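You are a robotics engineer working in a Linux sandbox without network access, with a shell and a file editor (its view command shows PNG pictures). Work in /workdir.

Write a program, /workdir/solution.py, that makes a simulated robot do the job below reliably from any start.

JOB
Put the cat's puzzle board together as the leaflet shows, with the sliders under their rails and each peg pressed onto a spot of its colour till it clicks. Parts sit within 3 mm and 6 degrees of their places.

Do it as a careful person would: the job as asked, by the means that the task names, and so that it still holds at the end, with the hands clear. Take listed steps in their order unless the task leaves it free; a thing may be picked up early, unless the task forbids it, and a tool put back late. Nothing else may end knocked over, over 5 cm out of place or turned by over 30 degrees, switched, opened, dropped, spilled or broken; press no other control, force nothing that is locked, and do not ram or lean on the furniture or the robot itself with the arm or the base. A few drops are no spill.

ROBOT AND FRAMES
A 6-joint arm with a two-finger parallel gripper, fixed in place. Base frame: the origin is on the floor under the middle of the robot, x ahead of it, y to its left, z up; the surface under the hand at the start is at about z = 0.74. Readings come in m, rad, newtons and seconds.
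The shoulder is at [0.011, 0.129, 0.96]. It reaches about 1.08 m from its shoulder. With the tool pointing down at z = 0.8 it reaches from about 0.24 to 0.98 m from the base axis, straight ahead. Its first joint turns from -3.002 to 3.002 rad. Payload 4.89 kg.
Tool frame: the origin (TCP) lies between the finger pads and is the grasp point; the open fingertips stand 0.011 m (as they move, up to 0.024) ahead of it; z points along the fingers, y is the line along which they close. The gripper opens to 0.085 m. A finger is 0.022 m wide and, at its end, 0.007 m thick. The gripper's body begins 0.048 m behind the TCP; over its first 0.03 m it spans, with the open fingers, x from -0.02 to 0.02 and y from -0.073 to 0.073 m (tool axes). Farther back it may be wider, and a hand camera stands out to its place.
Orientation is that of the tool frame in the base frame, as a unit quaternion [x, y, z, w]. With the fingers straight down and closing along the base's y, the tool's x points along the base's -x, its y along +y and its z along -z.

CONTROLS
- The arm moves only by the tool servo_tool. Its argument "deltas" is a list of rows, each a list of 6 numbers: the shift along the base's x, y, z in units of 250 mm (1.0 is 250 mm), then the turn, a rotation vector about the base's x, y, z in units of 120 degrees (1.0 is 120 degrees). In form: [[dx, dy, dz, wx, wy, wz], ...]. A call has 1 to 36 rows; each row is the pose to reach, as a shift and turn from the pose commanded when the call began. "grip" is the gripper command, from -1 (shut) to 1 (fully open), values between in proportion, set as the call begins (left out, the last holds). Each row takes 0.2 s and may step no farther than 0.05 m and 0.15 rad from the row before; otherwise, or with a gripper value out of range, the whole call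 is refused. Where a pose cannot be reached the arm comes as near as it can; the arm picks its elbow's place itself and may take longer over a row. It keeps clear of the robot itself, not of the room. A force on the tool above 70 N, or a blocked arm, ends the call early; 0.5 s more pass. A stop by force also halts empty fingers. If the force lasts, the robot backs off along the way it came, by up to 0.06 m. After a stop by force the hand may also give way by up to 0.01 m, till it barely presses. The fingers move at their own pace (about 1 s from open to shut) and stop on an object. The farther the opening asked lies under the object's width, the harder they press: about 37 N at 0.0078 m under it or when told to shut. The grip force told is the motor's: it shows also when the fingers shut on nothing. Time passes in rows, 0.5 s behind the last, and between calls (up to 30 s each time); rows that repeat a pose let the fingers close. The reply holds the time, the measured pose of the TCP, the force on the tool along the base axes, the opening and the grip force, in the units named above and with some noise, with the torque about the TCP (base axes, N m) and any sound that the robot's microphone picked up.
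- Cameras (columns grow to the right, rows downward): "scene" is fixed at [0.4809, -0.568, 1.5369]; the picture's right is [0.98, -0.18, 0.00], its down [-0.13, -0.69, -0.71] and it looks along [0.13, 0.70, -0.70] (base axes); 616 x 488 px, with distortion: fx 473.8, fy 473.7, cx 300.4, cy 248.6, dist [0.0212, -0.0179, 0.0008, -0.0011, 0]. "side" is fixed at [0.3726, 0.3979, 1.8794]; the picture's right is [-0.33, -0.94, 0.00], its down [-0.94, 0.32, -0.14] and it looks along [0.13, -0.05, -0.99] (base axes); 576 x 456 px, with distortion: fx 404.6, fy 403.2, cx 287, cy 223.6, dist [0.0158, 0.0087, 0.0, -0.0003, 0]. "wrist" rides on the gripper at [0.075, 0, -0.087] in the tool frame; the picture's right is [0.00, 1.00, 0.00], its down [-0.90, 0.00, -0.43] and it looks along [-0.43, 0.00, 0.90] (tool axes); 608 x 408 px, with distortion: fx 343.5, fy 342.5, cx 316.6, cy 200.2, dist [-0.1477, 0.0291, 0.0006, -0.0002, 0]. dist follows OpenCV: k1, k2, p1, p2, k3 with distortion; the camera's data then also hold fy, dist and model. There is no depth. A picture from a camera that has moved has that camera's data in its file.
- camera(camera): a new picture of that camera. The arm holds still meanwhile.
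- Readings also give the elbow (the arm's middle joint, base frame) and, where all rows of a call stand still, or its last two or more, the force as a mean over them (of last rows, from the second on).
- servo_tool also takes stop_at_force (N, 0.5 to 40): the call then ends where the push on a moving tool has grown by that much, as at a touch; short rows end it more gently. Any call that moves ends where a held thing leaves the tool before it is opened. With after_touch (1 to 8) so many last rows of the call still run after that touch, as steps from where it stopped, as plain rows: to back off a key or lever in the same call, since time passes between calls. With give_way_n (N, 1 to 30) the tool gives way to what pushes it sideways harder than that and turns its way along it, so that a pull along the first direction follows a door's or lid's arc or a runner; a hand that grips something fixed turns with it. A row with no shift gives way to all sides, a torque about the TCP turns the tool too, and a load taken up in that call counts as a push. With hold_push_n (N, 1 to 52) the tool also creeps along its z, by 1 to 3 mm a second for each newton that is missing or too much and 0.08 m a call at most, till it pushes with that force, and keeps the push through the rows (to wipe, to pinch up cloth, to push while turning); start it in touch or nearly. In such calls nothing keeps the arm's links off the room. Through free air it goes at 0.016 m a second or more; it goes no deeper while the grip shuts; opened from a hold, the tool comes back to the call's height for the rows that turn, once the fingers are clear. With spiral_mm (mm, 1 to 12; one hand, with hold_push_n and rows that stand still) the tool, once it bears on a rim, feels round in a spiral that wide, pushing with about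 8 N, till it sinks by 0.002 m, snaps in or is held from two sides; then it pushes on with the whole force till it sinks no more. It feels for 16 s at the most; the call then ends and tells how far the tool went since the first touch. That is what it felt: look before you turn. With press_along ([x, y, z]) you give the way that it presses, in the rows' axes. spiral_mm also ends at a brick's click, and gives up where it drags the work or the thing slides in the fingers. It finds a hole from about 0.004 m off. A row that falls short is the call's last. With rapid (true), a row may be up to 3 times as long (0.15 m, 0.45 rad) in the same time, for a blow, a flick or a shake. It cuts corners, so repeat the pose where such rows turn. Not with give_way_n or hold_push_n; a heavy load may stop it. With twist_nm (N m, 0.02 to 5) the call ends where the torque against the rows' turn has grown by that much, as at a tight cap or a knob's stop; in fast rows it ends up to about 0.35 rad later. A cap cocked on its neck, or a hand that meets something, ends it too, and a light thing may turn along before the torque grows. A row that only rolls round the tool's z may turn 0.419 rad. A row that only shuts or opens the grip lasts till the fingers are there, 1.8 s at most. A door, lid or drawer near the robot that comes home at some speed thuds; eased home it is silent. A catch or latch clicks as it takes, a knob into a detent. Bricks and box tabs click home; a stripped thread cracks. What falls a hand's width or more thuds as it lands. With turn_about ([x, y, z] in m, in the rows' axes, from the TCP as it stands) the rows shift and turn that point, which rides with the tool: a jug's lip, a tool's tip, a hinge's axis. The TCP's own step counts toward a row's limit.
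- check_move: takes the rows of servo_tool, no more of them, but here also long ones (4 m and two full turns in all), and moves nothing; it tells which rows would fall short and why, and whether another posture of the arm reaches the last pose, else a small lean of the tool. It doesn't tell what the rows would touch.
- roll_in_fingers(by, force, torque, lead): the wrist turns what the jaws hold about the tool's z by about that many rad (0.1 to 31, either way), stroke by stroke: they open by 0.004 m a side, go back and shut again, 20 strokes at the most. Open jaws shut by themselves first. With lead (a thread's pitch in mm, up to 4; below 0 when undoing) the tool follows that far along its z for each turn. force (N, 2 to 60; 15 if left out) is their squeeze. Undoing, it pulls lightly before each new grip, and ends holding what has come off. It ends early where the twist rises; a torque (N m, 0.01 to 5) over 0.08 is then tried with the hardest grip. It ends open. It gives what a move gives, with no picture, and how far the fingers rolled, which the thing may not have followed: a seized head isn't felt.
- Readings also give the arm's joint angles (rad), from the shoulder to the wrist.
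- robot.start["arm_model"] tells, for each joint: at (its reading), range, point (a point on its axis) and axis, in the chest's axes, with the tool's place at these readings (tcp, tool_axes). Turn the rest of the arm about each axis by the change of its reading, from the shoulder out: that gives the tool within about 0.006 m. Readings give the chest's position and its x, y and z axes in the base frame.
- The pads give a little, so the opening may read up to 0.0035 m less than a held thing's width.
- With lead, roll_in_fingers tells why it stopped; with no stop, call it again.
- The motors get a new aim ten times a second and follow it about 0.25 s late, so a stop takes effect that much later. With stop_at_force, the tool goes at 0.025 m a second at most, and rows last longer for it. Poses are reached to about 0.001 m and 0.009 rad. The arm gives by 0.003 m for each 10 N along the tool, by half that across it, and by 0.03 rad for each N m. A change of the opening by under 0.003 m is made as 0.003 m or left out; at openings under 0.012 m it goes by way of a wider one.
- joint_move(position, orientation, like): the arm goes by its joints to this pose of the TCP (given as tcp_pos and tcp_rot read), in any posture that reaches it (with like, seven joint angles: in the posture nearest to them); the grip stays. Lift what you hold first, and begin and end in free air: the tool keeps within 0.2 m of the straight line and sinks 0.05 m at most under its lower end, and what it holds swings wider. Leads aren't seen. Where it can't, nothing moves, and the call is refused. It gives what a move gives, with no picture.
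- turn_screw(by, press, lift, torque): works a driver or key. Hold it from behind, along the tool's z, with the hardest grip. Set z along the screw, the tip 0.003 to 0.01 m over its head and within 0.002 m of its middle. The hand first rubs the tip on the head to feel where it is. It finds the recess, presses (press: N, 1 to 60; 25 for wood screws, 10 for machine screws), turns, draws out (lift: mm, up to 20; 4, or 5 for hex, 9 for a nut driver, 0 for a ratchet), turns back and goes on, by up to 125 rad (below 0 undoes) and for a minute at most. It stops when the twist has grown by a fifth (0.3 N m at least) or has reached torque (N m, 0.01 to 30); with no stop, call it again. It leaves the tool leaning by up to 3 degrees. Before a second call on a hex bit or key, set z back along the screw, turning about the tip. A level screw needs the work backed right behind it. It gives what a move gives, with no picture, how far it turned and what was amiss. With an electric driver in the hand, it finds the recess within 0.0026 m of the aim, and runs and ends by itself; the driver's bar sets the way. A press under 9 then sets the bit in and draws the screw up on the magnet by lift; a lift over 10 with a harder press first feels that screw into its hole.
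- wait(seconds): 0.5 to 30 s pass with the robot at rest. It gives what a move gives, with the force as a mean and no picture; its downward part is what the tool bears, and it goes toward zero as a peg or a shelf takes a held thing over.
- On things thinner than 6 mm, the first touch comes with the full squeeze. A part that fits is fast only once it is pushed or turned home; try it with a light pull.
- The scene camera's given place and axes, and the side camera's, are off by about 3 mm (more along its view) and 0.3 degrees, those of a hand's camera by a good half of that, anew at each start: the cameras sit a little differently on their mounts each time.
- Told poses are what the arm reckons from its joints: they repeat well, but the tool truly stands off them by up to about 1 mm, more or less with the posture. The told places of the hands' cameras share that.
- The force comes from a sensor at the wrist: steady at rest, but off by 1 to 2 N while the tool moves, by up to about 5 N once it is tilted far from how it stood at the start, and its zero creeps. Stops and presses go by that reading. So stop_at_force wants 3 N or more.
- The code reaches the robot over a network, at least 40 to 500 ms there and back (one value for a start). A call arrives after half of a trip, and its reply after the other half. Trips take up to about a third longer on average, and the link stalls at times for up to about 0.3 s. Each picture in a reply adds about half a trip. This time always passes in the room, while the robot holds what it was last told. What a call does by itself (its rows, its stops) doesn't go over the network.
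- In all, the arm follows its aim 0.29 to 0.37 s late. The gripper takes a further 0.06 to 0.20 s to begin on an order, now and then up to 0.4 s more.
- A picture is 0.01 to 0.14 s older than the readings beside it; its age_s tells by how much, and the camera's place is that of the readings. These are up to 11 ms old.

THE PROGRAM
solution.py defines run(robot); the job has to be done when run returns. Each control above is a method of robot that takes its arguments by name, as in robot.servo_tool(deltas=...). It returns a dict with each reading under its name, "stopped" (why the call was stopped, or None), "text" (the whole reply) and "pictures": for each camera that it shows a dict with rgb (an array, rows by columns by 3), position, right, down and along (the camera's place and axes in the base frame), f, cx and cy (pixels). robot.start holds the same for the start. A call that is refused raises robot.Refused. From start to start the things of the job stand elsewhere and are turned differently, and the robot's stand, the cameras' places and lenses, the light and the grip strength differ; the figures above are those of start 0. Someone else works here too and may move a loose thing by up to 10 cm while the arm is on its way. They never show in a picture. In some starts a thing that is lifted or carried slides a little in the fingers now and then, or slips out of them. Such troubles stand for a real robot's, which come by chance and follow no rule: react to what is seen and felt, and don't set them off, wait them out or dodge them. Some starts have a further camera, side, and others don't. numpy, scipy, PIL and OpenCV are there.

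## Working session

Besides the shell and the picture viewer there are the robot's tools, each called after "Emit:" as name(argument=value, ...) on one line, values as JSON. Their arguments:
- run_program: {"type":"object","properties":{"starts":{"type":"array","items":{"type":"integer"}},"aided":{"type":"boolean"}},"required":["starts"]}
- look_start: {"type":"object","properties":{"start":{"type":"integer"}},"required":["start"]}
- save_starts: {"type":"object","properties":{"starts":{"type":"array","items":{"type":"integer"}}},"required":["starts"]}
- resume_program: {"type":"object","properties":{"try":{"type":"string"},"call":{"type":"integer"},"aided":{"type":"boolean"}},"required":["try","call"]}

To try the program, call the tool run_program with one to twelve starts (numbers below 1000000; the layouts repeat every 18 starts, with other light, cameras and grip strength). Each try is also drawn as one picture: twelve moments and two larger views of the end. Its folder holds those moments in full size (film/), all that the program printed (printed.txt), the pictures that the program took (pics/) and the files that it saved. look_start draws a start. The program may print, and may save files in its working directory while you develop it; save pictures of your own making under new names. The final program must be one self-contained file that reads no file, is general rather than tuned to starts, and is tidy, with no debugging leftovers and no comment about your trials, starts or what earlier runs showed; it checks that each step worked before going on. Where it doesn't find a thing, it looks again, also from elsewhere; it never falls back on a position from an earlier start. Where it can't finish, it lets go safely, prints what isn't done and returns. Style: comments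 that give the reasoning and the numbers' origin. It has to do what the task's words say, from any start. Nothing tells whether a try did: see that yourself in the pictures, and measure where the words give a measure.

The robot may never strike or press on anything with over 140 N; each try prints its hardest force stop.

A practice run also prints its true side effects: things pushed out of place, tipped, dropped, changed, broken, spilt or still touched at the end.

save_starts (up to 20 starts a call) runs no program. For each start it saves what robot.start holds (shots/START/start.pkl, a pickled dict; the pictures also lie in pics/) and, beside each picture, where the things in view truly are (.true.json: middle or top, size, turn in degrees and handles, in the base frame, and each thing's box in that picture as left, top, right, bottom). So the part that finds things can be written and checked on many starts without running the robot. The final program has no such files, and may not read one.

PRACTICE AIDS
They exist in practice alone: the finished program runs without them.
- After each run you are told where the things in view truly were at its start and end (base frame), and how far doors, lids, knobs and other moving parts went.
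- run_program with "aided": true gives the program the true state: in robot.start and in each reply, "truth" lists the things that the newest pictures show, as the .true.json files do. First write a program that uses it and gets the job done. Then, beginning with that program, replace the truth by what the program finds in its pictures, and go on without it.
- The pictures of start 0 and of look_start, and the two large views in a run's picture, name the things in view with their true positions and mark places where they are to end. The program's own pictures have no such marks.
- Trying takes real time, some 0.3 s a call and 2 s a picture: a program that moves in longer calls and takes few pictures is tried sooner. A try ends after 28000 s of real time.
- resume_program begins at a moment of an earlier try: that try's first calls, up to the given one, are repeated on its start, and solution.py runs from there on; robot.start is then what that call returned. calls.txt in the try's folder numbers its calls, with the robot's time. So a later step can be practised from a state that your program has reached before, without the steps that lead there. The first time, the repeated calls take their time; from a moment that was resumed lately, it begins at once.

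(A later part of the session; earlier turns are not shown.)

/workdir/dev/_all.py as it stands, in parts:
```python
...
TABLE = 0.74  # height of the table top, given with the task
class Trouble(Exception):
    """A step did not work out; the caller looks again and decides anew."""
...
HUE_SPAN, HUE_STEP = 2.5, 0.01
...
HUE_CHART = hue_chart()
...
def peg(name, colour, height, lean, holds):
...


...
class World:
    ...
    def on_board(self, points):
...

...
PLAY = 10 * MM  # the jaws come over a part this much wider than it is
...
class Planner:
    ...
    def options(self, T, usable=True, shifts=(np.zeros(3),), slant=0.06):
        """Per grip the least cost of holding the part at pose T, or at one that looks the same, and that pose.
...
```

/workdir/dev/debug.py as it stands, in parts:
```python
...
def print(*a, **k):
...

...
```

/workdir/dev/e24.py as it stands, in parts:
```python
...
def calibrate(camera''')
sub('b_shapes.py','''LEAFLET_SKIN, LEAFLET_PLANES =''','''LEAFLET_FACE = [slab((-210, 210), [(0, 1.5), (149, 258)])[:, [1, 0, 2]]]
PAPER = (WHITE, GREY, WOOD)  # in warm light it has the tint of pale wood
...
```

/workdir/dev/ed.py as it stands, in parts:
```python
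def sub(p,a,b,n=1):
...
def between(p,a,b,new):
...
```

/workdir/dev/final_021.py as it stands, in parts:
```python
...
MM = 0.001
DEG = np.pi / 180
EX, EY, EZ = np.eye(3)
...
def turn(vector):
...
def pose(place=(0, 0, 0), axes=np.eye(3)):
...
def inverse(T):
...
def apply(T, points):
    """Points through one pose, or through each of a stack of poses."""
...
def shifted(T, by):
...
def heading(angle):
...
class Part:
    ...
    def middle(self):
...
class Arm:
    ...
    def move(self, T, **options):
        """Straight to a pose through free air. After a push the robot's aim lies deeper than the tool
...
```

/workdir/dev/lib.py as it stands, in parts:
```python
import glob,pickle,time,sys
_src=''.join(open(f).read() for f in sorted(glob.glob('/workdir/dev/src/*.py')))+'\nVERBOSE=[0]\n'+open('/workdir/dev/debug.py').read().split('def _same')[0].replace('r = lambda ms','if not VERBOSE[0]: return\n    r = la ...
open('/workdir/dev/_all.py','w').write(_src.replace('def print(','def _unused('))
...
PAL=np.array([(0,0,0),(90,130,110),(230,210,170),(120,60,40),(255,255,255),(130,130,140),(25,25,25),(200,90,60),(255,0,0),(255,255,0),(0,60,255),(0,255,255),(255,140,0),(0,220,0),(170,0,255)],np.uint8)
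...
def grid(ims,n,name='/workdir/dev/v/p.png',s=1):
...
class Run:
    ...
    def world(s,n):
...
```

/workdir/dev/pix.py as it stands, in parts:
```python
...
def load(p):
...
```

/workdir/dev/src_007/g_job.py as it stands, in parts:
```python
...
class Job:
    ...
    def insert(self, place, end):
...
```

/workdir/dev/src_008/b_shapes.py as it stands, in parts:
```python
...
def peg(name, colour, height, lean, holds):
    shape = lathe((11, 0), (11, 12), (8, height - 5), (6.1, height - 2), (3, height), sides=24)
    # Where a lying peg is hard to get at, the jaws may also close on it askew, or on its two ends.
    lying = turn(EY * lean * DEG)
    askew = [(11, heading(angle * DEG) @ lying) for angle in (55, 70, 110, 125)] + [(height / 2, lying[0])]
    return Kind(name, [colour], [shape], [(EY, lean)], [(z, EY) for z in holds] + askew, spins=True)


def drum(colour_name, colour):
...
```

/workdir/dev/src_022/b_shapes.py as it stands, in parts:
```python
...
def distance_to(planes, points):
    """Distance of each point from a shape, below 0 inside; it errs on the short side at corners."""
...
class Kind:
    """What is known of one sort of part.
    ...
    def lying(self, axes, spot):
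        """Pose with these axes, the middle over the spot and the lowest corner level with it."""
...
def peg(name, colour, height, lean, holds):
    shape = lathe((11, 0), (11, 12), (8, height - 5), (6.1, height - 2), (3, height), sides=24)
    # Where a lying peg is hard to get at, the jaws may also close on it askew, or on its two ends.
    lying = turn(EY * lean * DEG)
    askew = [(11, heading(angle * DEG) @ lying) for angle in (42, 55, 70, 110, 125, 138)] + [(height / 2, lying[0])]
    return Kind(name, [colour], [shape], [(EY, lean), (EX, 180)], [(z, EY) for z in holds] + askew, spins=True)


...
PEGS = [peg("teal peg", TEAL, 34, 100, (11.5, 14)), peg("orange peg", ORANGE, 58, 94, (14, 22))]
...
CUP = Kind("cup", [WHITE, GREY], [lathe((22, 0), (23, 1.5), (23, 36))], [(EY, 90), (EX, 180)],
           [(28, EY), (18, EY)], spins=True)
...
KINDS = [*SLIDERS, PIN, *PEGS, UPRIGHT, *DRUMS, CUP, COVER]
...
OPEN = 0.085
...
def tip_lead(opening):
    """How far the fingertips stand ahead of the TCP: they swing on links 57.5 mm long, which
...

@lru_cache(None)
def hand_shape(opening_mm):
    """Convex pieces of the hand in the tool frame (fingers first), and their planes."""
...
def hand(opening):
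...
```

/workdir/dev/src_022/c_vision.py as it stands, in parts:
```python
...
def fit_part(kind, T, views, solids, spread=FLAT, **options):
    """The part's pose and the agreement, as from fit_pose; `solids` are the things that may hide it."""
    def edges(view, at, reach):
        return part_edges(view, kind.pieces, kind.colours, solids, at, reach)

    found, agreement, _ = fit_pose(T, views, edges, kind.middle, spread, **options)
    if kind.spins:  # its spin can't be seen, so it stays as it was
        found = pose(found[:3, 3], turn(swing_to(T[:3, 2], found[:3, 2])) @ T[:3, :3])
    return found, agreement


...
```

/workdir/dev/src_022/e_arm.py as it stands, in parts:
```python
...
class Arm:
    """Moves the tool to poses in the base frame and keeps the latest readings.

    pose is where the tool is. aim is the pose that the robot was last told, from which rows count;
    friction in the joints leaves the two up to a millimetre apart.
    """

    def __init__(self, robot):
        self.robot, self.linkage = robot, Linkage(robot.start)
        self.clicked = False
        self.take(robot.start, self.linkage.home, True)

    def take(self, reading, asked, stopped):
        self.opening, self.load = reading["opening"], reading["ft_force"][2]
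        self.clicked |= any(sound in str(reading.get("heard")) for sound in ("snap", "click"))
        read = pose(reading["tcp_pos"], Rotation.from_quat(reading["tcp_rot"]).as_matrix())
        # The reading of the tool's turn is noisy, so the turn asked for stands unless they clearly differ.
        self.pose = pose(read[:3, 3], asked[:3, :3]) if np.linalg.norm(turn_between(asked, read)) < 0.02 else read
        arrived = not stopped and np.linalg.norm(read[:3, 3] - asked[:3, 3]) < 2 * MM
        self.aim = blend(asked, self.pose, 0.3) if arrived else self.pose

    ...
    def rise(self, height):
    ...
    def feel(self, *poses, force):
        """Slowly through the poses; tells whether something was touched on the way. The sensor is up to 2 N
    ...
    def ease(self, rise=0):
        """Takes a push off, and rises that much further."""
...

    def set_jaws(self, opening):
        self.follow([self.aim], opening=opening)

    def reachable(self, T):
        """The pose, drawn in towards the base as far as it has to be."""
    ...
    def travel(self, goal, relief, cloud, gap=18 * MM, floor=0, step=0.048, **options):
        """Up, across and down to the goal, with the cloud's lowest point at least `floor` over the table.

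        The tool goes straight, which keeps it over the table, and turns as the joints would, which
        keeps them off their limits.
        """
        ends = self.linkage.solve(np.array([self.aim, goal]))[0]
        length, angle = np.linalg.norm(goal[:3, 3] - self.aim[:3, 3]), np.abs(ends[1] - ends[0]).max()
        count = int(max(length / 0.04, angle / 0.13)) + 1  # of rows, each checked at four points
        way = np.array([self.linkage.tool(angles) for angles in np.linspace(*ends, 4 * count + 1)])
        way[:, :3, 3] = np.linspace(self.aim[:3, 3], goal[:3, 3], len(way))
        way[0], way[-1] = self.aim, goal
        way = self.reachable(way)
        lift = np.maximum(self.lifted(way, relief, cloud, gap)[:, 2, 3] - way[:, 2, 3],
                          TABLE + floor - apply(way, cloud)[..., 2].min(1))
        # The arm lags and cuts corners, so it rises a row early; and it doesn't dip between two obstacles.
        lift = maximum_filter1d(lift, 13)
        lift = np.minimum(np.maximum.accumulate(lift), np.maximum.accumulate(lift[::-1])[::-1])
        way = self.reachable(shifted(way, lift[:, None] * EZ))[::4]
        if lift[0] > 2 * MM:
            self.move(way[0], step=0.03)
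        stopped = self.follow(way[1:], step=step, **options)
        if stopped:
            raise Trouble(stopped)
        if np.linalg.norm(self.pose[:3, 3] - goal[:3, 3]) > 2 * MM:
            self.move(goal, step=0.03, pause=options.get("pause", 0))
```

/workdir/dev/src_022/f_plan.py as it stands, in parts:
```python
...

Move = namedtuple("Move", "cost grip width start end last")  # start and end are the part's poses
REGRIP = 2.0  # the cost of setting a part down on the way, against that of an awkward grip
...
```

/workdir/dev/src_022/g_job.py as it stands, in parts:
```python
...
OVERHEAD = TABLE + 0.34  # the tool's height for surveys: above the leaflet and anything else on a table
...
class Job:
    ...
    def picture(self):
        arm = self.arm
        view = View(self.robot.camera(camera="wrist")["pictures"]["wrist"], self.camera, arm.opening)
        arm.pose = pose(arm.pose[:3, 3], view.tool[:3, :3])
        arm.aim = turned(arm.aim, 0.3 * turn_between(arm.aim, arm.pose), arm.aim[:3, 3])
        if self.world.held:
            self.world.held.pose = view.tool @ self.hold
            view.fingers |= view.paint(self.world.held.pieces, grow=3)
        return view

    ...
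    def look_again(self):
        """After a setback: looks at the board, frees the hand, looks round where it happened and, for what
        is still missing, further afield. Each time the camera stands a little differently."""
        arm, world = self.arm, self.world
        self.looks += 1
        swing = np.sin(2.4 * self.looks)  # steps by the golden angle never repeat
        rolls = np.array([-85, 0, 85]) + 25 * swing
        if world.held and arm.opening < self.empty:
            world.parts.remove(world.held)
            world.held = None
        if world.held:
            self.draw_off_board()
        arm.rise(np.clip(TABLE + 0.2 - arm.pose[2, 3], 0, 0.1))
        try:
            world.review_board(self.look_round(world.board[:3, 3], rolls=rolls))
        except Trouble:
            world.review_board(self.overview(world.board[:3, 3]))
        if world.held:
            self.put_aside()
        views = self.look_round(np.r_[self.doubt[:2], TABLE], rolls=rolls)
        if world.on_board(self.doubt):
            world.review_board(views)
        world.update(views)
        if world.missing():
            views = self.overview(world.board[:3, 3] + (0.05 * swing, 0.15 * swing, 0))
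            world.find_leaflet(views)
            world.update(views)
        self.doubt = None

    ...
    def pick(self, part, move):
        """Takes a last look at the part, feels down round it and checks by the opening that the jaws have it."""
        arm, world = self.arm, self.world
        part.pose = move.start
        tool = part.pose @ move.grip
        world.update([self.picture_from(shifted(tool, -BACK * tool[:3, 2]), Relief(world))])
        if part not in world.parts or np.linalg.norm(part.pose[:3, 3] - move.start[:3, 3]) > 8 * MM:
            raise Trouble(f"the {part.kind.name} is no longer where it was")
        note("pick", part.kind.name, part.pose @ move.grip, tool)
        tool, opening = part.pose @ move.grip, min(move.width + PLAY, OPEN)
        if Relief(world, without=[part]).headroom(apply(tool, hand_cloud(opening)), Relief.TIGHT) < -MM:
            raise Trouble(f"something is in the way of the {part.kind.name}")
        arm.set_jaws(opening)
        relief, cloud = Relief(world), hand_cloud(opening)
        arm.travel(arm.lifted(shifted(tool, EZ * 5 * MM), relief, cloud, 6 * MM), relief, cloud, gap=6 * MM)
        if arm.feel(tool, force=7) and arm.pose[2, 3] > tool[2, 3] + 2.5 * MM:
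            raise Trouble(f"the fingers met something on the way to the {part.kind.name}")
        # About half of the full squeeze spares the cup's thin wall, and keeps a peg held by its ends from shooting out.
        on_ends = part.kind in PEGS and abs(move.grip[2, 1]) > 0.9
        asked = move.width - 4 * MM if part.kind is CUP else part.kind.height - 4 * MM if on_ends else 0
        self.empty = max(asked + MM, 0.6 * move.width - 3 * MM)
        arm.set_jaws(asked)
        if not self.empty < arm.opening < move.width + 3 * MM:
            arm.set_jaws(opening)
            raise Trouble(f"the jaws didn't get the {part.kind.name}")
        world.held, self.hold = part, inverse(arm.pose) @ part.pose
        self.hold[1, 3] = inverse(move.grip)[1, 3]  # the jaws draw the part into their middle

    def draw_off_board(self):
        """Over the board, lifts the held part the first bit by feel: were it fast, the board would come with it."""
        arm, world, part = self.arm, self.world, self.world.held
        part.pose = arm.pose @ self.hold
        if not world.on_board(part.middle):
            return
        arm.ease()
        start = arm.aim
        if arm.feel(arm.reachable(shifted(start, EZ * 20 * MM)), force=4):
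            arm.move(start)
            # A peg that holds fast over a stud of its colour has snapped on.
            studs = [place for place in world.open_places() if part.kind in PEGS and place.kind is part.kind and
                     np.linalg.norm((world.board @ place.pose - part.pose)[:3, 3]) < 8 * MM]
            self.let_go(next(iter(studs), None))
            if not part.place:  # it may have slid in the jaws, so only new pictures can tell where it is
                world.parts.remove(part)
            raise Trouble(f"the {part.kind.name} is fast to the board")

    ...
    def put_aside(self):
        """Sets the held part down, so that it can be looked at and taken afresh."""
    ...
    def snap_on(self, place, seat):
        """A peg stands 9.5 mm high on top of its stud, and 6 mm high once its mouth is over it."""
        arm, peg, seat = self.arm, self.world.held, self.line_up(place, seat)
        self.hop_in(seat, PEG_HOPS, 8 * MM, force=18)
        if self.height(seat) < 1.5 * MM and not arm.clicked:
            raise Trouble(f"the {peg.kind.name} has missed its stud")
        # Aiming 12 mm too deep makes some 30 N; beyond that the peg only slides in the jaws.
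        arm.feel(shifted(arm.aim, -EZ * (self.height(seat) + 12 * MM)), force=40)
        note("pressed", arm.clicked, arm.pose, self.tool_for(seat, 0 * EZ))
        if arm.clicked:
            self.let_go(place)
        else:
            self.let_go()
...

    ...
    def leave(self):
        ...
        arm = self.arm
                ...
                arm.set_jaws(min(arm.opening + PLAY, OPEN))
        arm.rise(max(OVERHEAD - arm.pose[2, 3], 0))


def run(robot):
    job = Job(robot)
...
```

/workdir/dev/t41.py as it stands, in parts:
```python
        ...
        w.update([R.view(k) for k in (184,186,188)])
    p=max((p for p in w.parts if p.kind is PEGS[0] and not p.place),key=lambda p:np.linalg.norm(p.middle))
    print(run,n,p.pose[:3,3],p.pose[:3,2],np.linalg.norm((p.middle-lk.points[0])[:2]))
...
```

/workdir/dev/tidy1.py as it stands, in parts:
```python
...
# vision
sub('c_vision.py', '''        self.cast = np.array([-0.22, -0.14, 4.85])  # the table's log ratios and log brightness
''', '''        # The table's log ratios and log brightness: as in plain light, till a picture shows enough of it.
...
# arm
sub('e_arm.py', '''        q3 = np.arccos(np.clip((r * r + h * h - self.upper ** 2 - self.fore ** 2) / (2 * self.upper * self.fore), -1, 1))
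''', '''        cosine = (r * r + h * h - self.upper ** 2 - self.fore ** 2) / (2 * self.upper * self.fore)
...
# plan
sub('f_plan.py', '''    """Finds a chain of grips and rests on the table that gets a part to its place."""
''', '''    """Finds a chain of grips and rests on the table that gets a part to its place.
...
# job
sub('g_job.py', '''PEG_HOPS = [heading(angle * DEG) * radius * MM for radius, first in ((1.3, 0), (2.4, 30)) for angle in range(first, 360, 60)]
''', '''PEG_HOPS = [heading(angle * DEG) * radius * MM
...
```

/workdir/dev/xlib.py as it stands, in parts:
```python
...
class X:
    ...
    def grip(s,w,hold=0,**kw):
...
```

```bash
cd /workdir/dev; python tr.py 015_start22 164 178 | cut -c1-160; cat > e30.py <<'E'
import sys; sys.path.insert(0,'/workdir/dev')
from ed import *
sub('b_shapes.py','''    askew = [(11, heading(angle * DEG) @ lying) for angle in (42, 55, 70, 110, 125, 138)] + [(height / 2, lying[0])]
    return Kind(name, [colour], [shape], [(EY, lean), (EX, 180)], [(z, EY) for z in holds] + askew, spins=True)
''','''    askew = [(11, heading(angle * DEG) @ lying) for angle in (55, 70, 110, 125)]
    ends = [(height / 2, heading(angle * DEG) @ lying) for angle in range(-45, 46, 15)]
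    return Kind(name, [colour], [shape], [(EY, lean), (EX, 180)], [(z, EY) for z in holds] + askew + ends, spins=True)
''')
between('f_plan.py','@lru_cache(None)\ndef grips(kind):','Move = namedtuple','''def on_ends(closing):
    """Whether jaws that close along this line, in a peg's frame, do so within 50 degrees of its axis."""
    return abs(closing[2]) > np.cos(50 * DEG)


def bites(kind):
    """For all ways to hold a part: the pose of the fingertips in its frame, and how far they are past its axis."""
    for height, closing in kind.holds:
        askew, spot = abs(closing[2]) > 0.01, EZ * height * MM
        down = -kind.rests[1][2] if askew else -EZ
        pitches = range(-50, 60, 10) if askew else range(0, 190 if kind.spins else 360, 10)
        if on_ends(closing):
            along = (kind.skin - spot) @ closing
            spot = spot + closing * (along.max() + along.min()) / 2
        for pitch, depth in product(pitches, np.array((5, 8, 11) if on_ends(closing) else (-2, 2, 6, 10)) * MM):
            z = turn(closing * pitch * DEG) @ down
            x, tips = np.cross(closing, z), spot + z * depth
            if on_ends(closing) and pitch:
                # A leaning pad only gets low enough for a peg's dome with one corner, kept 2 mm over the table.
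                low = tips @ down + 11 * MM * abs(x @ down) + 2 * MM - (kind.corners @ down).max()
                tips = tips - x * max(low, 0) / (x @ down)
            yield pose(tips, np.c_[x, closing, z]), height * MM, depth


@lru_cache(None)
def grips(kind):
    """The sound ways to hold a part: the tool's poses in the part's frame, the widths and the costs."""
    def under_pads(points, grow):
        return points[(abs(points[:, 0]) < 11 * MM + grow) & (points[:, 2] < grow) & (points[:, 2] > -38 * MM - grow)]

    found = []
    for tips, height, depth in bites(kind):
        closing, points = tips[:3, 1], apply(inverse(tips), kind.skin)
        askew = abs(closing[2]) > 0.01
        # The same feature has to be between the pads if they land 1.5 mm off.
        inner, under, outer = (under_pads(points, grow * MM) for grow in (-1.5, 0, 1.5))
        least, width, most = (2 * np.abs(some[:, 1]).max(initial=0) for some in (inner, under, outer))
        if most - least > (0.5 * MM if depth < 0 else np.inf if askew else 3 * MM):
            continue
        # Both ends have to be inside the pads: a pad's edge on the slope of a peg would shoot it away.
        if on_ends(closing) and (not len(inner) or np.ptp(inner[:, 1]) < np.ptp(points[:, 1]) - 1.2 * MM):
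            continue
        width = round(width / MM) * MM
        points[:, 2] += tip_lead(width)
        if not 0 < width < OPEN - 5 * MM or distance_to(hand(width + 3 * MM)[1][2:], points[::5]).min() < MM:
            continue
        touching = under[np.abs(under[:, 1]) > width / 2 - 1.2 * MM][:, [0, 2]]
        span = np.linalg.norm(np.ptp(touching, axis=0))
        # A long line of contact keeps the part from swinging, and so does a hold near its middle.
        cost = 0.6 * max(0, 1 - span / (20 * MM)) + (0.1 * MM / depth if depth > 0 else 0.6)
        cost += 3 * abs(height - kind.middle[2])
        # Held askew across its body, a peg may turn in the jaws or shoot out of them.
        cost += askew * (1 + abs(closing[2] * closing[1]) * (1 if on_ends(closing) else 4 - depth / (5 * MM)))
        tool = shifted(tips, -tips[:3, 2] * tip_lead(width))
        found += [(tool @ pose(axes=turn(EZ * roll)), width, cost) for roll in (0, np.pi)]
    return tuple(np.array(column) for column in zip(*found))


''')
sub('g_job.py','''        on_ends = part.kind in PEGS and abs(move.grip[2, 1]) > 0.9
        asked = move.width - 4 * MM if part.kind is CUP else part.kind.height - 4 * MM if on_ends else 0
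''','''        asked = move.width - 4.5 * MM if on_ends(move.grip[:3, 1]) else move.width - 4 * MM if part.kind is CUP else 0
''')
E
python e30.py; python t42.py; python t41.py | tail -n +3; python - <<'E'
import sys; sys.path.insert(0,'/workdir/dev')
from lib import *
import final_021 as F
for k,f in zip(KINDS,F.KINDS):
    a,b=grips(k),F.grips(f)
    st=abs(a[0][:,2,1])<0.01; sb=abs(b[0][:,2,1])<0.01
    print(k.name,len(a[0]),len(b[0]),np.allclose(a[0][st],b[0][sb]),np.allclose(a[2][st],b[2][sb]),np.abs(a[0][:,2,1]).max())
for k in PEGS:
    G,W,C=grips(k)
    for ang in np.unique(np.round(np.degrees(np.arcsin(abs(G[:,2,1]))))):
        m=np.round(np.degrees(np.arcsin(abs(G[:,2,1]))))==ang
        print(k.name,ang,m.sum(),np.unique(np.round(W[m]*1000)),C[m].min().round(2),C[m].max().round(2))
E
```

```text
 164 picture
 # board d=[-0.3 -0.2 0. ] r=[0. 0. 0.1] 0.99 393.0
== teal peg t=308.3 call 164 cost 9.1 w 33 tilt 40>40 last False at [ 889. -654. 753.]
 165 t=313.6 rows 14 {grip: 1.0} p=[ 846. -624.5 856.2] F=[-0.4, -0.4, 1.5] o=85.2/0.1 
 166 t=315.0 rows 3 p=[ 846. -624.3 821.3] F=[-1.1, -0.1, 0.9] o=84.8/0.1 
 167 picture
 # pick teal peg d=[1.4 1.1 0.1] r=[ 0. 0.4 -2.4]
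 168 t=317.4 rows 1 {grip: 0.01} p=[ 846. -624.3 821.3] F=[-1.0, -0.1, 1.0] o=43.2/0.0 
 169 t=319.1 rows 4 p=[ 879.7 -655. 783.2] F=[-0.2, -0.6, 1.2] o=43.2/0.0 
 170 t=320.7 rows 4 {saf: 7} p=[ 879.8 -655. 767.4] F=[-0.6, -0.8, 1.0] o=43.2/0.2 
 171 t=322.3 rows 1 {grip: -1.0} p=[ 879.7 -655. 768.7] F=[-0.4, -1.5, 4.1] o=25.6/45.6 
 172 t=323.6 rows 2 p=[ 880.1 -654.6 800.9] F=[-0.7, -0.2, 0.6] o=25.6/46.0 
 173 t=326.8 rows 12 p=[ 673.7 -435.6 805.1] F=[-0.8, -0.4, 0.1] o=25.6/46.1 
 174 t=328.0 rows 2 p=[ 673.2 -436.3 798.3] F=[-1.0, 0.4, 0.9] o=25.6/46.0 
 175 picture
 # TRUE held teal peg d=[114.3 310.1 1.3] in tool [ 231.8 130.3 -196.2] tilt 0 for 100
 176 t=332.0 rows 8 {saf: 5} p=[ 673.5 -436.6 768.1] F=[-1.0, -0.1, 2.0] o=25.6/45.7 row 8: FORCE
 # down d=[ 0. -0.4 -0.5] r=[ 0. -0. 0.]
 177 t=333.4 rows 1 {grip: -0.12} p=[ 673.5 -436.7 768.1] F=[-1.0, 0.3, 0.8] o=38.0/0.1 
 178 t=334.6 rows 2 p=[ 673.4 -436.8 793.2] F=[-0.5, 0.3, 0.2] o=38.0/0.1 
== teal peg t=334.6 call 178 cost 3.5 w 22 tilt 50>50 last False at [ 682. -442. 753.]
teal peg 852 grips 0.2 s
0:1.09(0) 10:1.09(0) 20:1.09(20) 30:1.08(20) 40:1.09(34) 50:1.08(34) 60:1.07(59) 70:1.07(72) 80:1.07(80) 90:1.07(80) 100:1.07(80) 110:1.07(72) 120:1.07(72) 130:1.07(44) 140:1.07(44) 150:1.08(34) 160:1.07(20) 170:1.07(0) 180:1.08(0)
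orange peg 716 grips 0.2 s
0:1.09(0) 10:1.09(0) 20:1.10(20) 30:1.10(20) 40:1.09(35) 50:1.08(35) 60:1.07(35) 70:1.07(74) 80:1.07(74) 90:1.07(86) 100:1.07(86) 110:1.07(74) 120:1.06(74) 130:1.06(74) 140:1.06(35) 150:1.06(20) 160:1.06(20) 170:1.06(0) 180:1.06(0)
023_start112 166 [ 0.889 -0.651  0.753] [-0.094 -0.98  -0.174] 1.063157773289328
  2.29 own 1.43 w 36 tilt 44 slant -2 ang 72 spare 4 [array([ 4.6, 18.2,  0.1]), array([  6.1, -18.2,  -2. ])]
  2.38 own 1.43 w 36 tilt 44 slant 2 ang 72 spare 4 [array([-6.1, 18.2, -2. ]), array([ -4.6, -18.2,   0.1])]
  2.41 own 1.44 w 36 tilt 48 slant 2 ang 72 spare 4 [array([ 7. , 18.2, -3. ]), array([  8.9, -18.2,  -4.8])]
  2.50 own 1.44 w 36 tilt 48 slant -2 ang 72 spare 4 [array([-8.9, 18.2, -4.8]), array([ -7. , -18.2,  -3. ])]
  2.76 own 1.69 w 36 tilt 47 slant 4 ang 59 spare 5 [array([ 11.2,  18.1, -10.7]), array([  9.2, -18.1,  -5. ])]
  4.15 own 1.39 w 36 tilt 48 slant 2 ang 72 spare 9 [array([ 3.5, 18.2,  0. ]), array([  5.4, -18.2,  -1.8])]
  4.25 own 1.39 w 36 tilt 48 slant -2 ang 72 spare 9 [array([-5.4, 18.2, -1.8]), array([ -3.5, -18.2,   0. ])]
  4.35 own 1.65 w 36 tilt 45 slant -3 ang 59 spare 10 [array([ 4.3, 18.1, -4.6]), array([  3.3, -18.1,   1.3])]
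  4.39 own 1.63 w 36 tilt 47 slant 4 ang 59 spare 14 [array([ 4. , 18.1, -4.7]), array([  2. , -18.1,   1. ])]
  4.43 own 1.63 w 36 tilt 45 slant -3 ang 59 spare 6 [array([ 6.8, 18.1, -7.6]), array([  5.9, -18.1,  -1.7])]
  4.48 own 1.62 w 36 tilt 47 slant 4 ang 59 spare 9 [array([ 7.6, 18.1, -7.7]), array([  5.6, -18.1,  -2. ])]
  4.63 own 1.58 w 34 tilt 46 slant 6 ang 44 spare 6 [array([ 11.6,  17.1, -11.1]), array([  4.5, -17.1,  -4. ])]
023_start112 188 [ 0.9   -0.67   0.753] [-0.463 -0.869 -0.174] 1.077770888733459
015_start22 164 [ 0.889 -0.654  0.753] [-0.03  -0.984 -0.174] 1.0660074062786167
  2.26 own 1.43 w 36 tilt 50 slant -0 ang 72 spare 5 [array([ 4.6, 18.2,  0.1]), array([  6.1, -18.2,  -2. ])]
  2.27 own 1.65 w 36 tilt 50 slant -0 ang 59 spare 14 [array([ 4.3, 18.1, -4.6]), array([  3.3, -18.1,   1.3])]
  2.28 own 1.61 w 34 tilt 50 slant -0 ang 44 spare 11 [array([ 7.7, 17.1, -8.7]), array([  1.9, -17.1,  -0.4])]
  2.33 own 1.63 w 36 tilt 50 slant -0 ang 59 spare 10 [array([ 6.8, 18.1, -7.6]), array([  5.9, -18.1,  -1.7])]
  2.34 own 1.57 w 34 tilt 50 slant -0 ang 44 spare 7 [array([ 10.2,  17.1, -11.7]), array([  4.4, -17.1,  -3.4])]
  2.36 own 1.43 w 36 tilt 50 slant 0 ang 72 spare 5 [array([-6.1, 18.2, -2. ]), array([ -4.6, -18.2,   0.1])]
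  2.41 own 1.53 w 34 tilt 50 slant -0 ang 44 spare 3 [array([ 12.7,  17.1, -14.7]), array([  6.9, -17.1,  -6.4])]
  2.46 own 1.67 w 36 tilt 50 slant -0 ang 59 spare 6 [array([  9.3,  18.1, -10.6]), array([  8.4, -18.1,  -4.7])]
  3.68 own 3.01 w 30 tilt 50 slant -0 ang 34 spare 12 [array([ 0.2, 15.2, -5.2]), array([ -6.8, -16.8,   8.8])]
009_start4 165 [ 0.891 -0.652  0.753] [-0.03  -0.984 -0.174] 1.0659131379027935
  4.39 own 1.63 w 36 tilt 44 slant 2 ang 59 spare 6 [array([ 4. , 18.1, -4.7]), array([  2. , -18.1,   1. ])]
  4.43 own 1.56 w 34 tilt 44 slant 3 ang 44 spare 4 [array([ 8.1, 17.1, -8.1]), array([  0.9, -17.1,  -1. ])]
  5.84 own 3.01 w 30 tilt 43 slant 4 ang 34 spare 7 [array([ 0.7, 15.2, -5.1]), array([ -8.6, -16.8,   7.5])]
  5.95 own 3.01 w 30 tilt 43 slant -4 ang 34 spare 7 [array([ 8.6, 16.8,  7.5]), array([ -0.7, -15.2,  -5.1])]
red slider 2738 2738 True True 1.2246467991473532e-16
yellow slider 2738 2738 True True 1.2246467991473532e-16
blue slider 2738 2738 True True 1.2246467991473532e-16
stop pin 436 436 True True 1.2246467991473532e-16
teal peg 852 788 True True 0.9848077530122081
orange peg 716 740 True True 0.9975640502598242
upright 1086 1086 True True 1.2246467991473532e-16
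purple drum 488 488 True True 1.2246467991473532e-16
green drum 488 488 True True 1.2246467991473532e-16
cup 294 294 True True 1.2246467991473532e-16
cover 210 210 True True 1.2246467991473532e-16
teal peg 0.0 260 [22.] 0.02 0.88
teal peg 20.0 150 [27. 28.] 1.66 3.52
teal peg 34.0 148 [30. 31. 33. 34.] 2.29 4.2
teal peg 44.0 70 [34.] 1.5 1.69
teal peg 59.0 92 [36.] 1.53 1.7
teal peg 72.0 84 [36.] 1.35 1.58
teal peg 80.0 48 [36.] 1.01 1.27
orange peg 0.0 260 [21. 22.] 0.03 0.86
orange peg 20.0 148 [28. 29. 30. 31. 32.] 1.71 3.59
orange peg 35.0 132 [31. 34. 35. 36. 37. 38. 39. 40. 41. 42. 46.] 2.29 3.36
orange peg 60.0 40 [57.] 1.44 1.5
orange peg 74.0 84 [60.] 1.29 1.49
orange peg 86.0 52 [59.] 1.01 1.11
```

```bash
cd /workdir/dev; cat > e31.py <<'E'
import sys; sys.path.insert(0,'/workdir/dev')
from ed import *
sub('c_vision.py','''    if kind.spins:  # its spin can't be seen, so it stays as it was
''','''    if kind.spins and abs(T[2, 2]) > 0.99:  # on end, its heading can't be seen, so that stays as it was
''')
sub('f_plan.py','''        # Both ends have to be inside the pads: a pad's edge on the slope of a peg would shoot it away.
        if on_ends(closing) and (not len(inner) or np.ptp(inner[:, 1]) < np.ptp(points[:, 1]) - 1.2 * MM):
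            continue
''','''        # A pad's edge on the slope of a peg would shoot it away, so both its ends should be 3 mm inside the pads.
        core = under_pads(points, -3 * MM)[:, 1]
        overhang = on_ends(closing) * (np.ptp(points[:, 1]) - core.max(initial=0) + core.min(initial=0))
        if overhang > 2.5 * MM:
            continue
''')
sub('f_plan.py','''        # Held askew across its body, a peg may turn in the jaws or shoot out of them.
        cost += askew * (1 + abs(closing[2] * closing[1]) * (1 if on_ends(closing) else 4 - depth / (5 * MM)))
''','''        # Held askew across its body, it may turn in the jaws, the more so the nearer to the fingertips it is.
        cost += askew * (1 + abs(closing[2] * closing[1]) * (1 if on_ends(closing) else 4 - depth / (5 * MM)))
        cost += overhang / (2 * MM)
''')
sub('f_plan.py','''        inner, under, outer = (under_pads(points, grow * MM) for grow in (-1.5, 0, 1.5))
        least, width, most = (2 * np.abs(some[:, 1]).max(initial=0) for some in (inner, under, outer))
''','''        least, width, most = (2 * np.abs(under_pads(points, grow * MM)[:, 1]).max(initial=0) for grow in (-1.5, 0, 1.5))
''')
sub('f_plan.py','''        width = round(width / MM) * MM
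        points[:, 2] += tip_lead(width)
''','''        width, under = round(width / MM) * MM, under_pads(points, 0)
        points[:, 2] += tip_lead(width)
''')
sub('g_job.py',"move.width - 4.5 * MM if","move.width - 5 * MM if")
E
python e31.py; sed -i 's/^    p=max((p for p in w.parts if p.kind is PEGS\[0\] and not p.place),key=lambda p:np.linalg.norm(p.middle))/&\n    a=p.pose[:3,2]; p.pose=p.kind.lying(turn(EZ*np.arctan2(a[1],a[0]))@p.kind.rests[1],np.r_[p.middle[:2],TABLE])/' t41.py; python t42.py; python t41.py | tail -n +3
```

```text
teal peg 852 grips 0.2 s
0:1.09(0) 10:1.09(0) 20:1.09(20) 30:1.08(20) 40:1.09(34) 50:1.08(34) 60:1.07(59) 70:1.07(72) 80:1.07(72) 90:1.07(80) 100:1.07(72) 110:1.07(72) 120:1.07(59) 130:1.07(59) 140:1.07(44) 150:1.08(34) 160:1.07(20) 170:1.07(0) 180:1.08(0)
orange peg 724 grips 0.2 s
0:1.09(0) 10:1.09(0) 20:1.10(20) 30:1.10(20) 40:1.09(35) 50:1.08(35) 60:1.07(35) 70:1.07(74) 80:1.07(74) 90:1.07(86) 100:1.07(86) 110:1.07(74) 120:1.07(60) 130:1.07(60) 140:1.06(60) 150:1.06(20) 160:1.06(20) 170:1.06(0) 180:1.06(0)
023_start112 166 [ 0.889 -0.651  0.753] [-0.094 -0.98  -0.174] 1.063157773289328
  2.29 own 1.53 w 36 tilt 50 slant -0 ang 72 spare 7 [array([ 7.1, 18.2, -2.9]), array([  8.7, -18.2,  -5. ])]
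  2.30 own 1.68 w 36 tilt 50 slant -0 ang 59 spare 13 [array([ 6.8, 18.1, -7.6]), array([  5.9, -18.1,  -1.7])]
  2.36 own 1.61 w 34 tilt 50 slant -0 ang 44 spare 7 [array([ 10.2,  17.1, -11.7]), array([  4.4, -17.1,  -3.4])]
  2.38 own 1.53 w 36 tilt 50 slant 0 ang 72 spare 7 [array([-8.7, 18.2, -5. ]), array([ -7.1, -18.2,  -2.9])]
  2.47 own 1.92 w 36 tilt 50 slant -0 ang 59 spare 17 [array([ 4.3, 18.1, -4.6]), array([  3.3, -18.1,   1.3])]
  2.55 own 1.84 w 36 tilt 50 slant -0 ang 59 spare 9 [array([  9.3,  18.1, -10.6]), array([  8.4, -18.1,  -4.7])]
  2.59 own 1.73 w 36 tilt 50 slant -0 ang 72 spare 4 [array([ 9.6, 18.2, -5.9]), array([ 11.2, -18.2,  -8. ])]
  2.69 own 1.73 w 36 tilt 50 slant 0 ang 72 spare 4 [array([-11.2,  18.2,  -8. ]), array([ -9.6, -18.2,  -5.9])]
  2.70 own 2.03 w 36 tilt 50 slant -0 ang 72 spare 11 [array([ 4.6, 18.2,  0.1]), array([  6.1, -18.2,  -2. ])]
  2.73 own 1.88 w 34 tilt 50 slant -0 ang 44 spare 4 [array([ 12.7,  17.1, -14.7]), array([  6.9, -17.1,  -6.4])]
  2.80 own 2.03 w 36 tilt 50 slant 0 ang 72 spare 11 [array([-6.1, 18.2, -2. ]), array([ -4.6, -18.2,   0.1])]
  2.87 own 2.22 w 34 tilt 50 slant -0 ang 44 spare 11 [array([ 7.7, 17.1, -8.7]), array([  1.9, -17.1,  -0.4])]
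  3.70 own 3.01 w 30 tilt 50 slant -0 ang 34 spare 10 [array([ 0.2, 15.2, -5.2]), array([ -6.8, -16.8,   8.8])]
023_start112 188 [ 0.9   -0.67   0.753] [-0.463 -0.869 -0.174] 1.077770888733459
015_start22 164 [ 0.889 -0.654  0.753] [-0.03  -0.984 -0.174] 1.0660074062786167
  2.36 own 1.61 w 34 tilt 50 slant -0 ang 44 spare 7 [array([ 10.2,  17.1, -11.7]), array([  4.4, -17.1,  -3.4])]
  2.37 own 1.68 w 36 tilt 50 slant -0 ang 59 spare 10 [array([ 6.8, 18.1, -7.6]), array([  5.9, -18.1,  -1.7])]
  2.53 own 1.92 w 36 tilt 50 slant -0 ang 59 spare 14 [array([ 4.3, 18.1, -4.6]), array([  3.3, -18.1,   1.3])]
  2.63 own 1.84 w 36 tilt 50 slant -0 ang 59 spare 6 [array([  9.3,  18.1, -10.6]), array([  8.4, -18.1,  -4.7])]
  2.74 own 1.88 w 34 tilt 50 slant -0 ang 44 spare 3 [array([ 12.7,  17.1, -14.7]), array([  6.9, -17.1,  -6.4])]
  2.86 own 2.03 w 36 tilt 50 slant -0 ang 72 spare 5 [array([ 4.6, 18.2,  0.1]), array([  6.1, -18.2,  -2. ])]
  2.87 own 2.22 w 34 tilt 50 slant -0 ang 44 spare 11 [array([ 7.7, 17.1, -8.7]), array([  1.9, -17.1,  -0.4])]
  2.95 own 2.03 w 36 tilt 50 slant 0 ang 72 spare 5 [array([-6.1, 18.2, -2. ]), array([ -4.6, -18.2,   0.1])]
  3.66 own 3.01 w 30 tilt 50 slant -0 ang 34 spare 12 [array([ 0.2, 15.2, -5.2]), array([ -6.8, -16.8,   8.8])]
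009_start4 165 [ 0.891 -0.652  0.753] [-0.03  -0.984 -0.174] 1.0659131379027935
  2.36 own 1.61 w 34 tilt 50 slant -0 ang 44 spare 7 [array([ 10.2,  17.1, -11.7]), array([  4.4, -17.1,  -3.4])]
  2.37 own 1.68 w 36 tilt 50 slant -0 ang 59 spare 10 [array([ 6.8, 18.1, -7.6]), array([  5.9, -18.1,  -1.7])]
  2.53 own 1.92 w 36 tilt 50 slant -0 ang 59 spare 14 [array([ 4.3, 18.1, -4.6]), array([  3.3, -18.1,   1.3])]
  2.62 own 1.84 w 36 tilt 50 slant -0 ang 59 spare 6 [array([  9.3,  18.1, -10.6]), array([  8.4, -18.1,  -4.7])]
  2.74 own 1.88 w 34 tilt 50 slant -0 ang 44 spare 3 [array([ 12.7,  17.1, -14.7]), array([  6.9, -17.1,  -6.4])]
  2.85 own 2.03 w 36 tilt 50 slant -0 ang 72 spare 5 [array([ 4.6, 18.2,  0.1]), array([  6.1, -18.2,  -2. ])]
  2.87 own 2.22 w 34 tilt 50 slant -0 ang 44 spare 11 [array([ 7.7, 17.1, -8.7]), array([  1.9, -17.1,  -0.4])]
  2.94 own 2.03 w 36 tilt 50 slant 0 ang 72 spare 5 [array([-6.1, 18.2, -2. ]), array([ -4.6, -18.2,   0.1])]
  3.66 own 3.01 w 30 tilt 50 slant -0 ang 34 spare 12 [array([ 0.2, 15.2, -5.2]), array([ -6.8, -16.8,   8.8])]
```

```bash
cd /workdir/dev; cat > e32.py <<'E'
import sys; sys.path.insert(0,'/workdir/dev')
from ed import *
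sub('e_arm.py','''    friction in the joints leaves the two up to a millimetre apart.
    """
''','''    friction in the joints leaves the two up to a millimetre apart. load is the upward force on the
    tool, counted from the last reading in free air, since the sensor's zero creeps.
    """
''')
sub('e_arm.py','''        self.clicked = False
        self.take(''','''        self.clicked, self.tare = False, 0
        self.take(''')
sub('e_arm.py','''reading["opening"], reading["ft_force"][2]''','''reading["opening"], reading["ft_force"][2] - self.tare''')
sub('e_arm.py','''            self.move(goal, step=0.03, pause=options.get("pause", 0))
''','''            self.move(goal, step=0.03, pause=options.get("pause", 0))
        self.tare, self.load = self.tare + self.load, 0
''')
sub('e_arm.py','''    def set_jaws(self''','''    def is_fast(self):
        """Whether what the jaws hold stands a light pull; if not, it is lifted by 20 mm. The tool may be
        pulling already, so its load counts as well as any growth of it. No part weighs over 1 N."""
        self.ease()
        start = self.aim
        fast = self.load < -3.5 or self.feel(self.reachable(shifted(start, EZ * 20 * MM)), force=4) or self.load < -3.5
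        if fast:
            self.move(start)
        return fast

    def set_jaws(self''')
sub('g_job.py','''        if not world.on_board(part.middle):
            return
        arm.ease()
        start = arm.aim
        if arm.feel(arm.reachable(shifted(start, EZ * 20 * MM)), force=4):
            arm.move(start)
            # A peg that holds fast over a stud of its colour has snapped on.
''','''        if world.on_board(part.middle) and arm.is_fast():
            # A peg that holds fast over a stud of its colour has snapped on, whether that was heard or not.
''')
sub('g_job.py','''            raise Trouble(f"the {peg.kind.name} has missed its stud")''','''            raise Trouble(f"the {peg.kind.name} is down without a click")''')
between('g_job.py','''        arm = self.arm
        if self.world.held:
            try:''','''        arm.rise(max(OVERHEAD - arm.pose[2, 3], 0))


def run''','''        arm, world = self.arm, self.world
        try:
            if world.held:
                self.draw_off_board()
                self.put_aside()
        except Trouble:
            if world.held:
                arm.feel(shifted(arm.aim, EZ * (TABLE - arm.aim[2, 3])), force=5)
                arm.set_jaws(min(arm.opening + PLAY, OPEN))
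''')
E
python e32.py; cat > t43.py <<'E'
from lib import *
P=pickle.load(open('pix.pkl','rb')); ims=[]
for s in (116,723023,3,2018,112,104):
    a=P[s]; L=np.log(a[:,:3]+6); h=np.c_[L[:,0]-L[:,1],L[:,2]-L[:,1]]-a[:,5:7]
    S=230; u=lambda h:np.int32(np.c_[(h[:,0]+0.6)*S,(0.6-h[:,1])*S])
    yy,xx=np.mgrid[:480,:520]; hh=np.dstack([xx/S-0.6,0.6-yy/S]); c=np.clip((hh+HUE_SPAN)/HUE_STEP,0,499).astype(int)
    im=(PAL[HUE_CHART[c[...,0],c[...,1]]]*0.25).astype(np.uint8)
    for p,c in zip(u(h),a[:,3].astype(int)): cv2.circle(im,tuple(p),0,tuple(map(int,PAL[c] if c!=BLACK else (255,0,255))),-1)
    cv2.putText(im,str(s),(4,20),0,0.7,(255,255,255),2); ims.append(im)
grid(ims,3)
E
python t43.py
```

```text
(no output)
```

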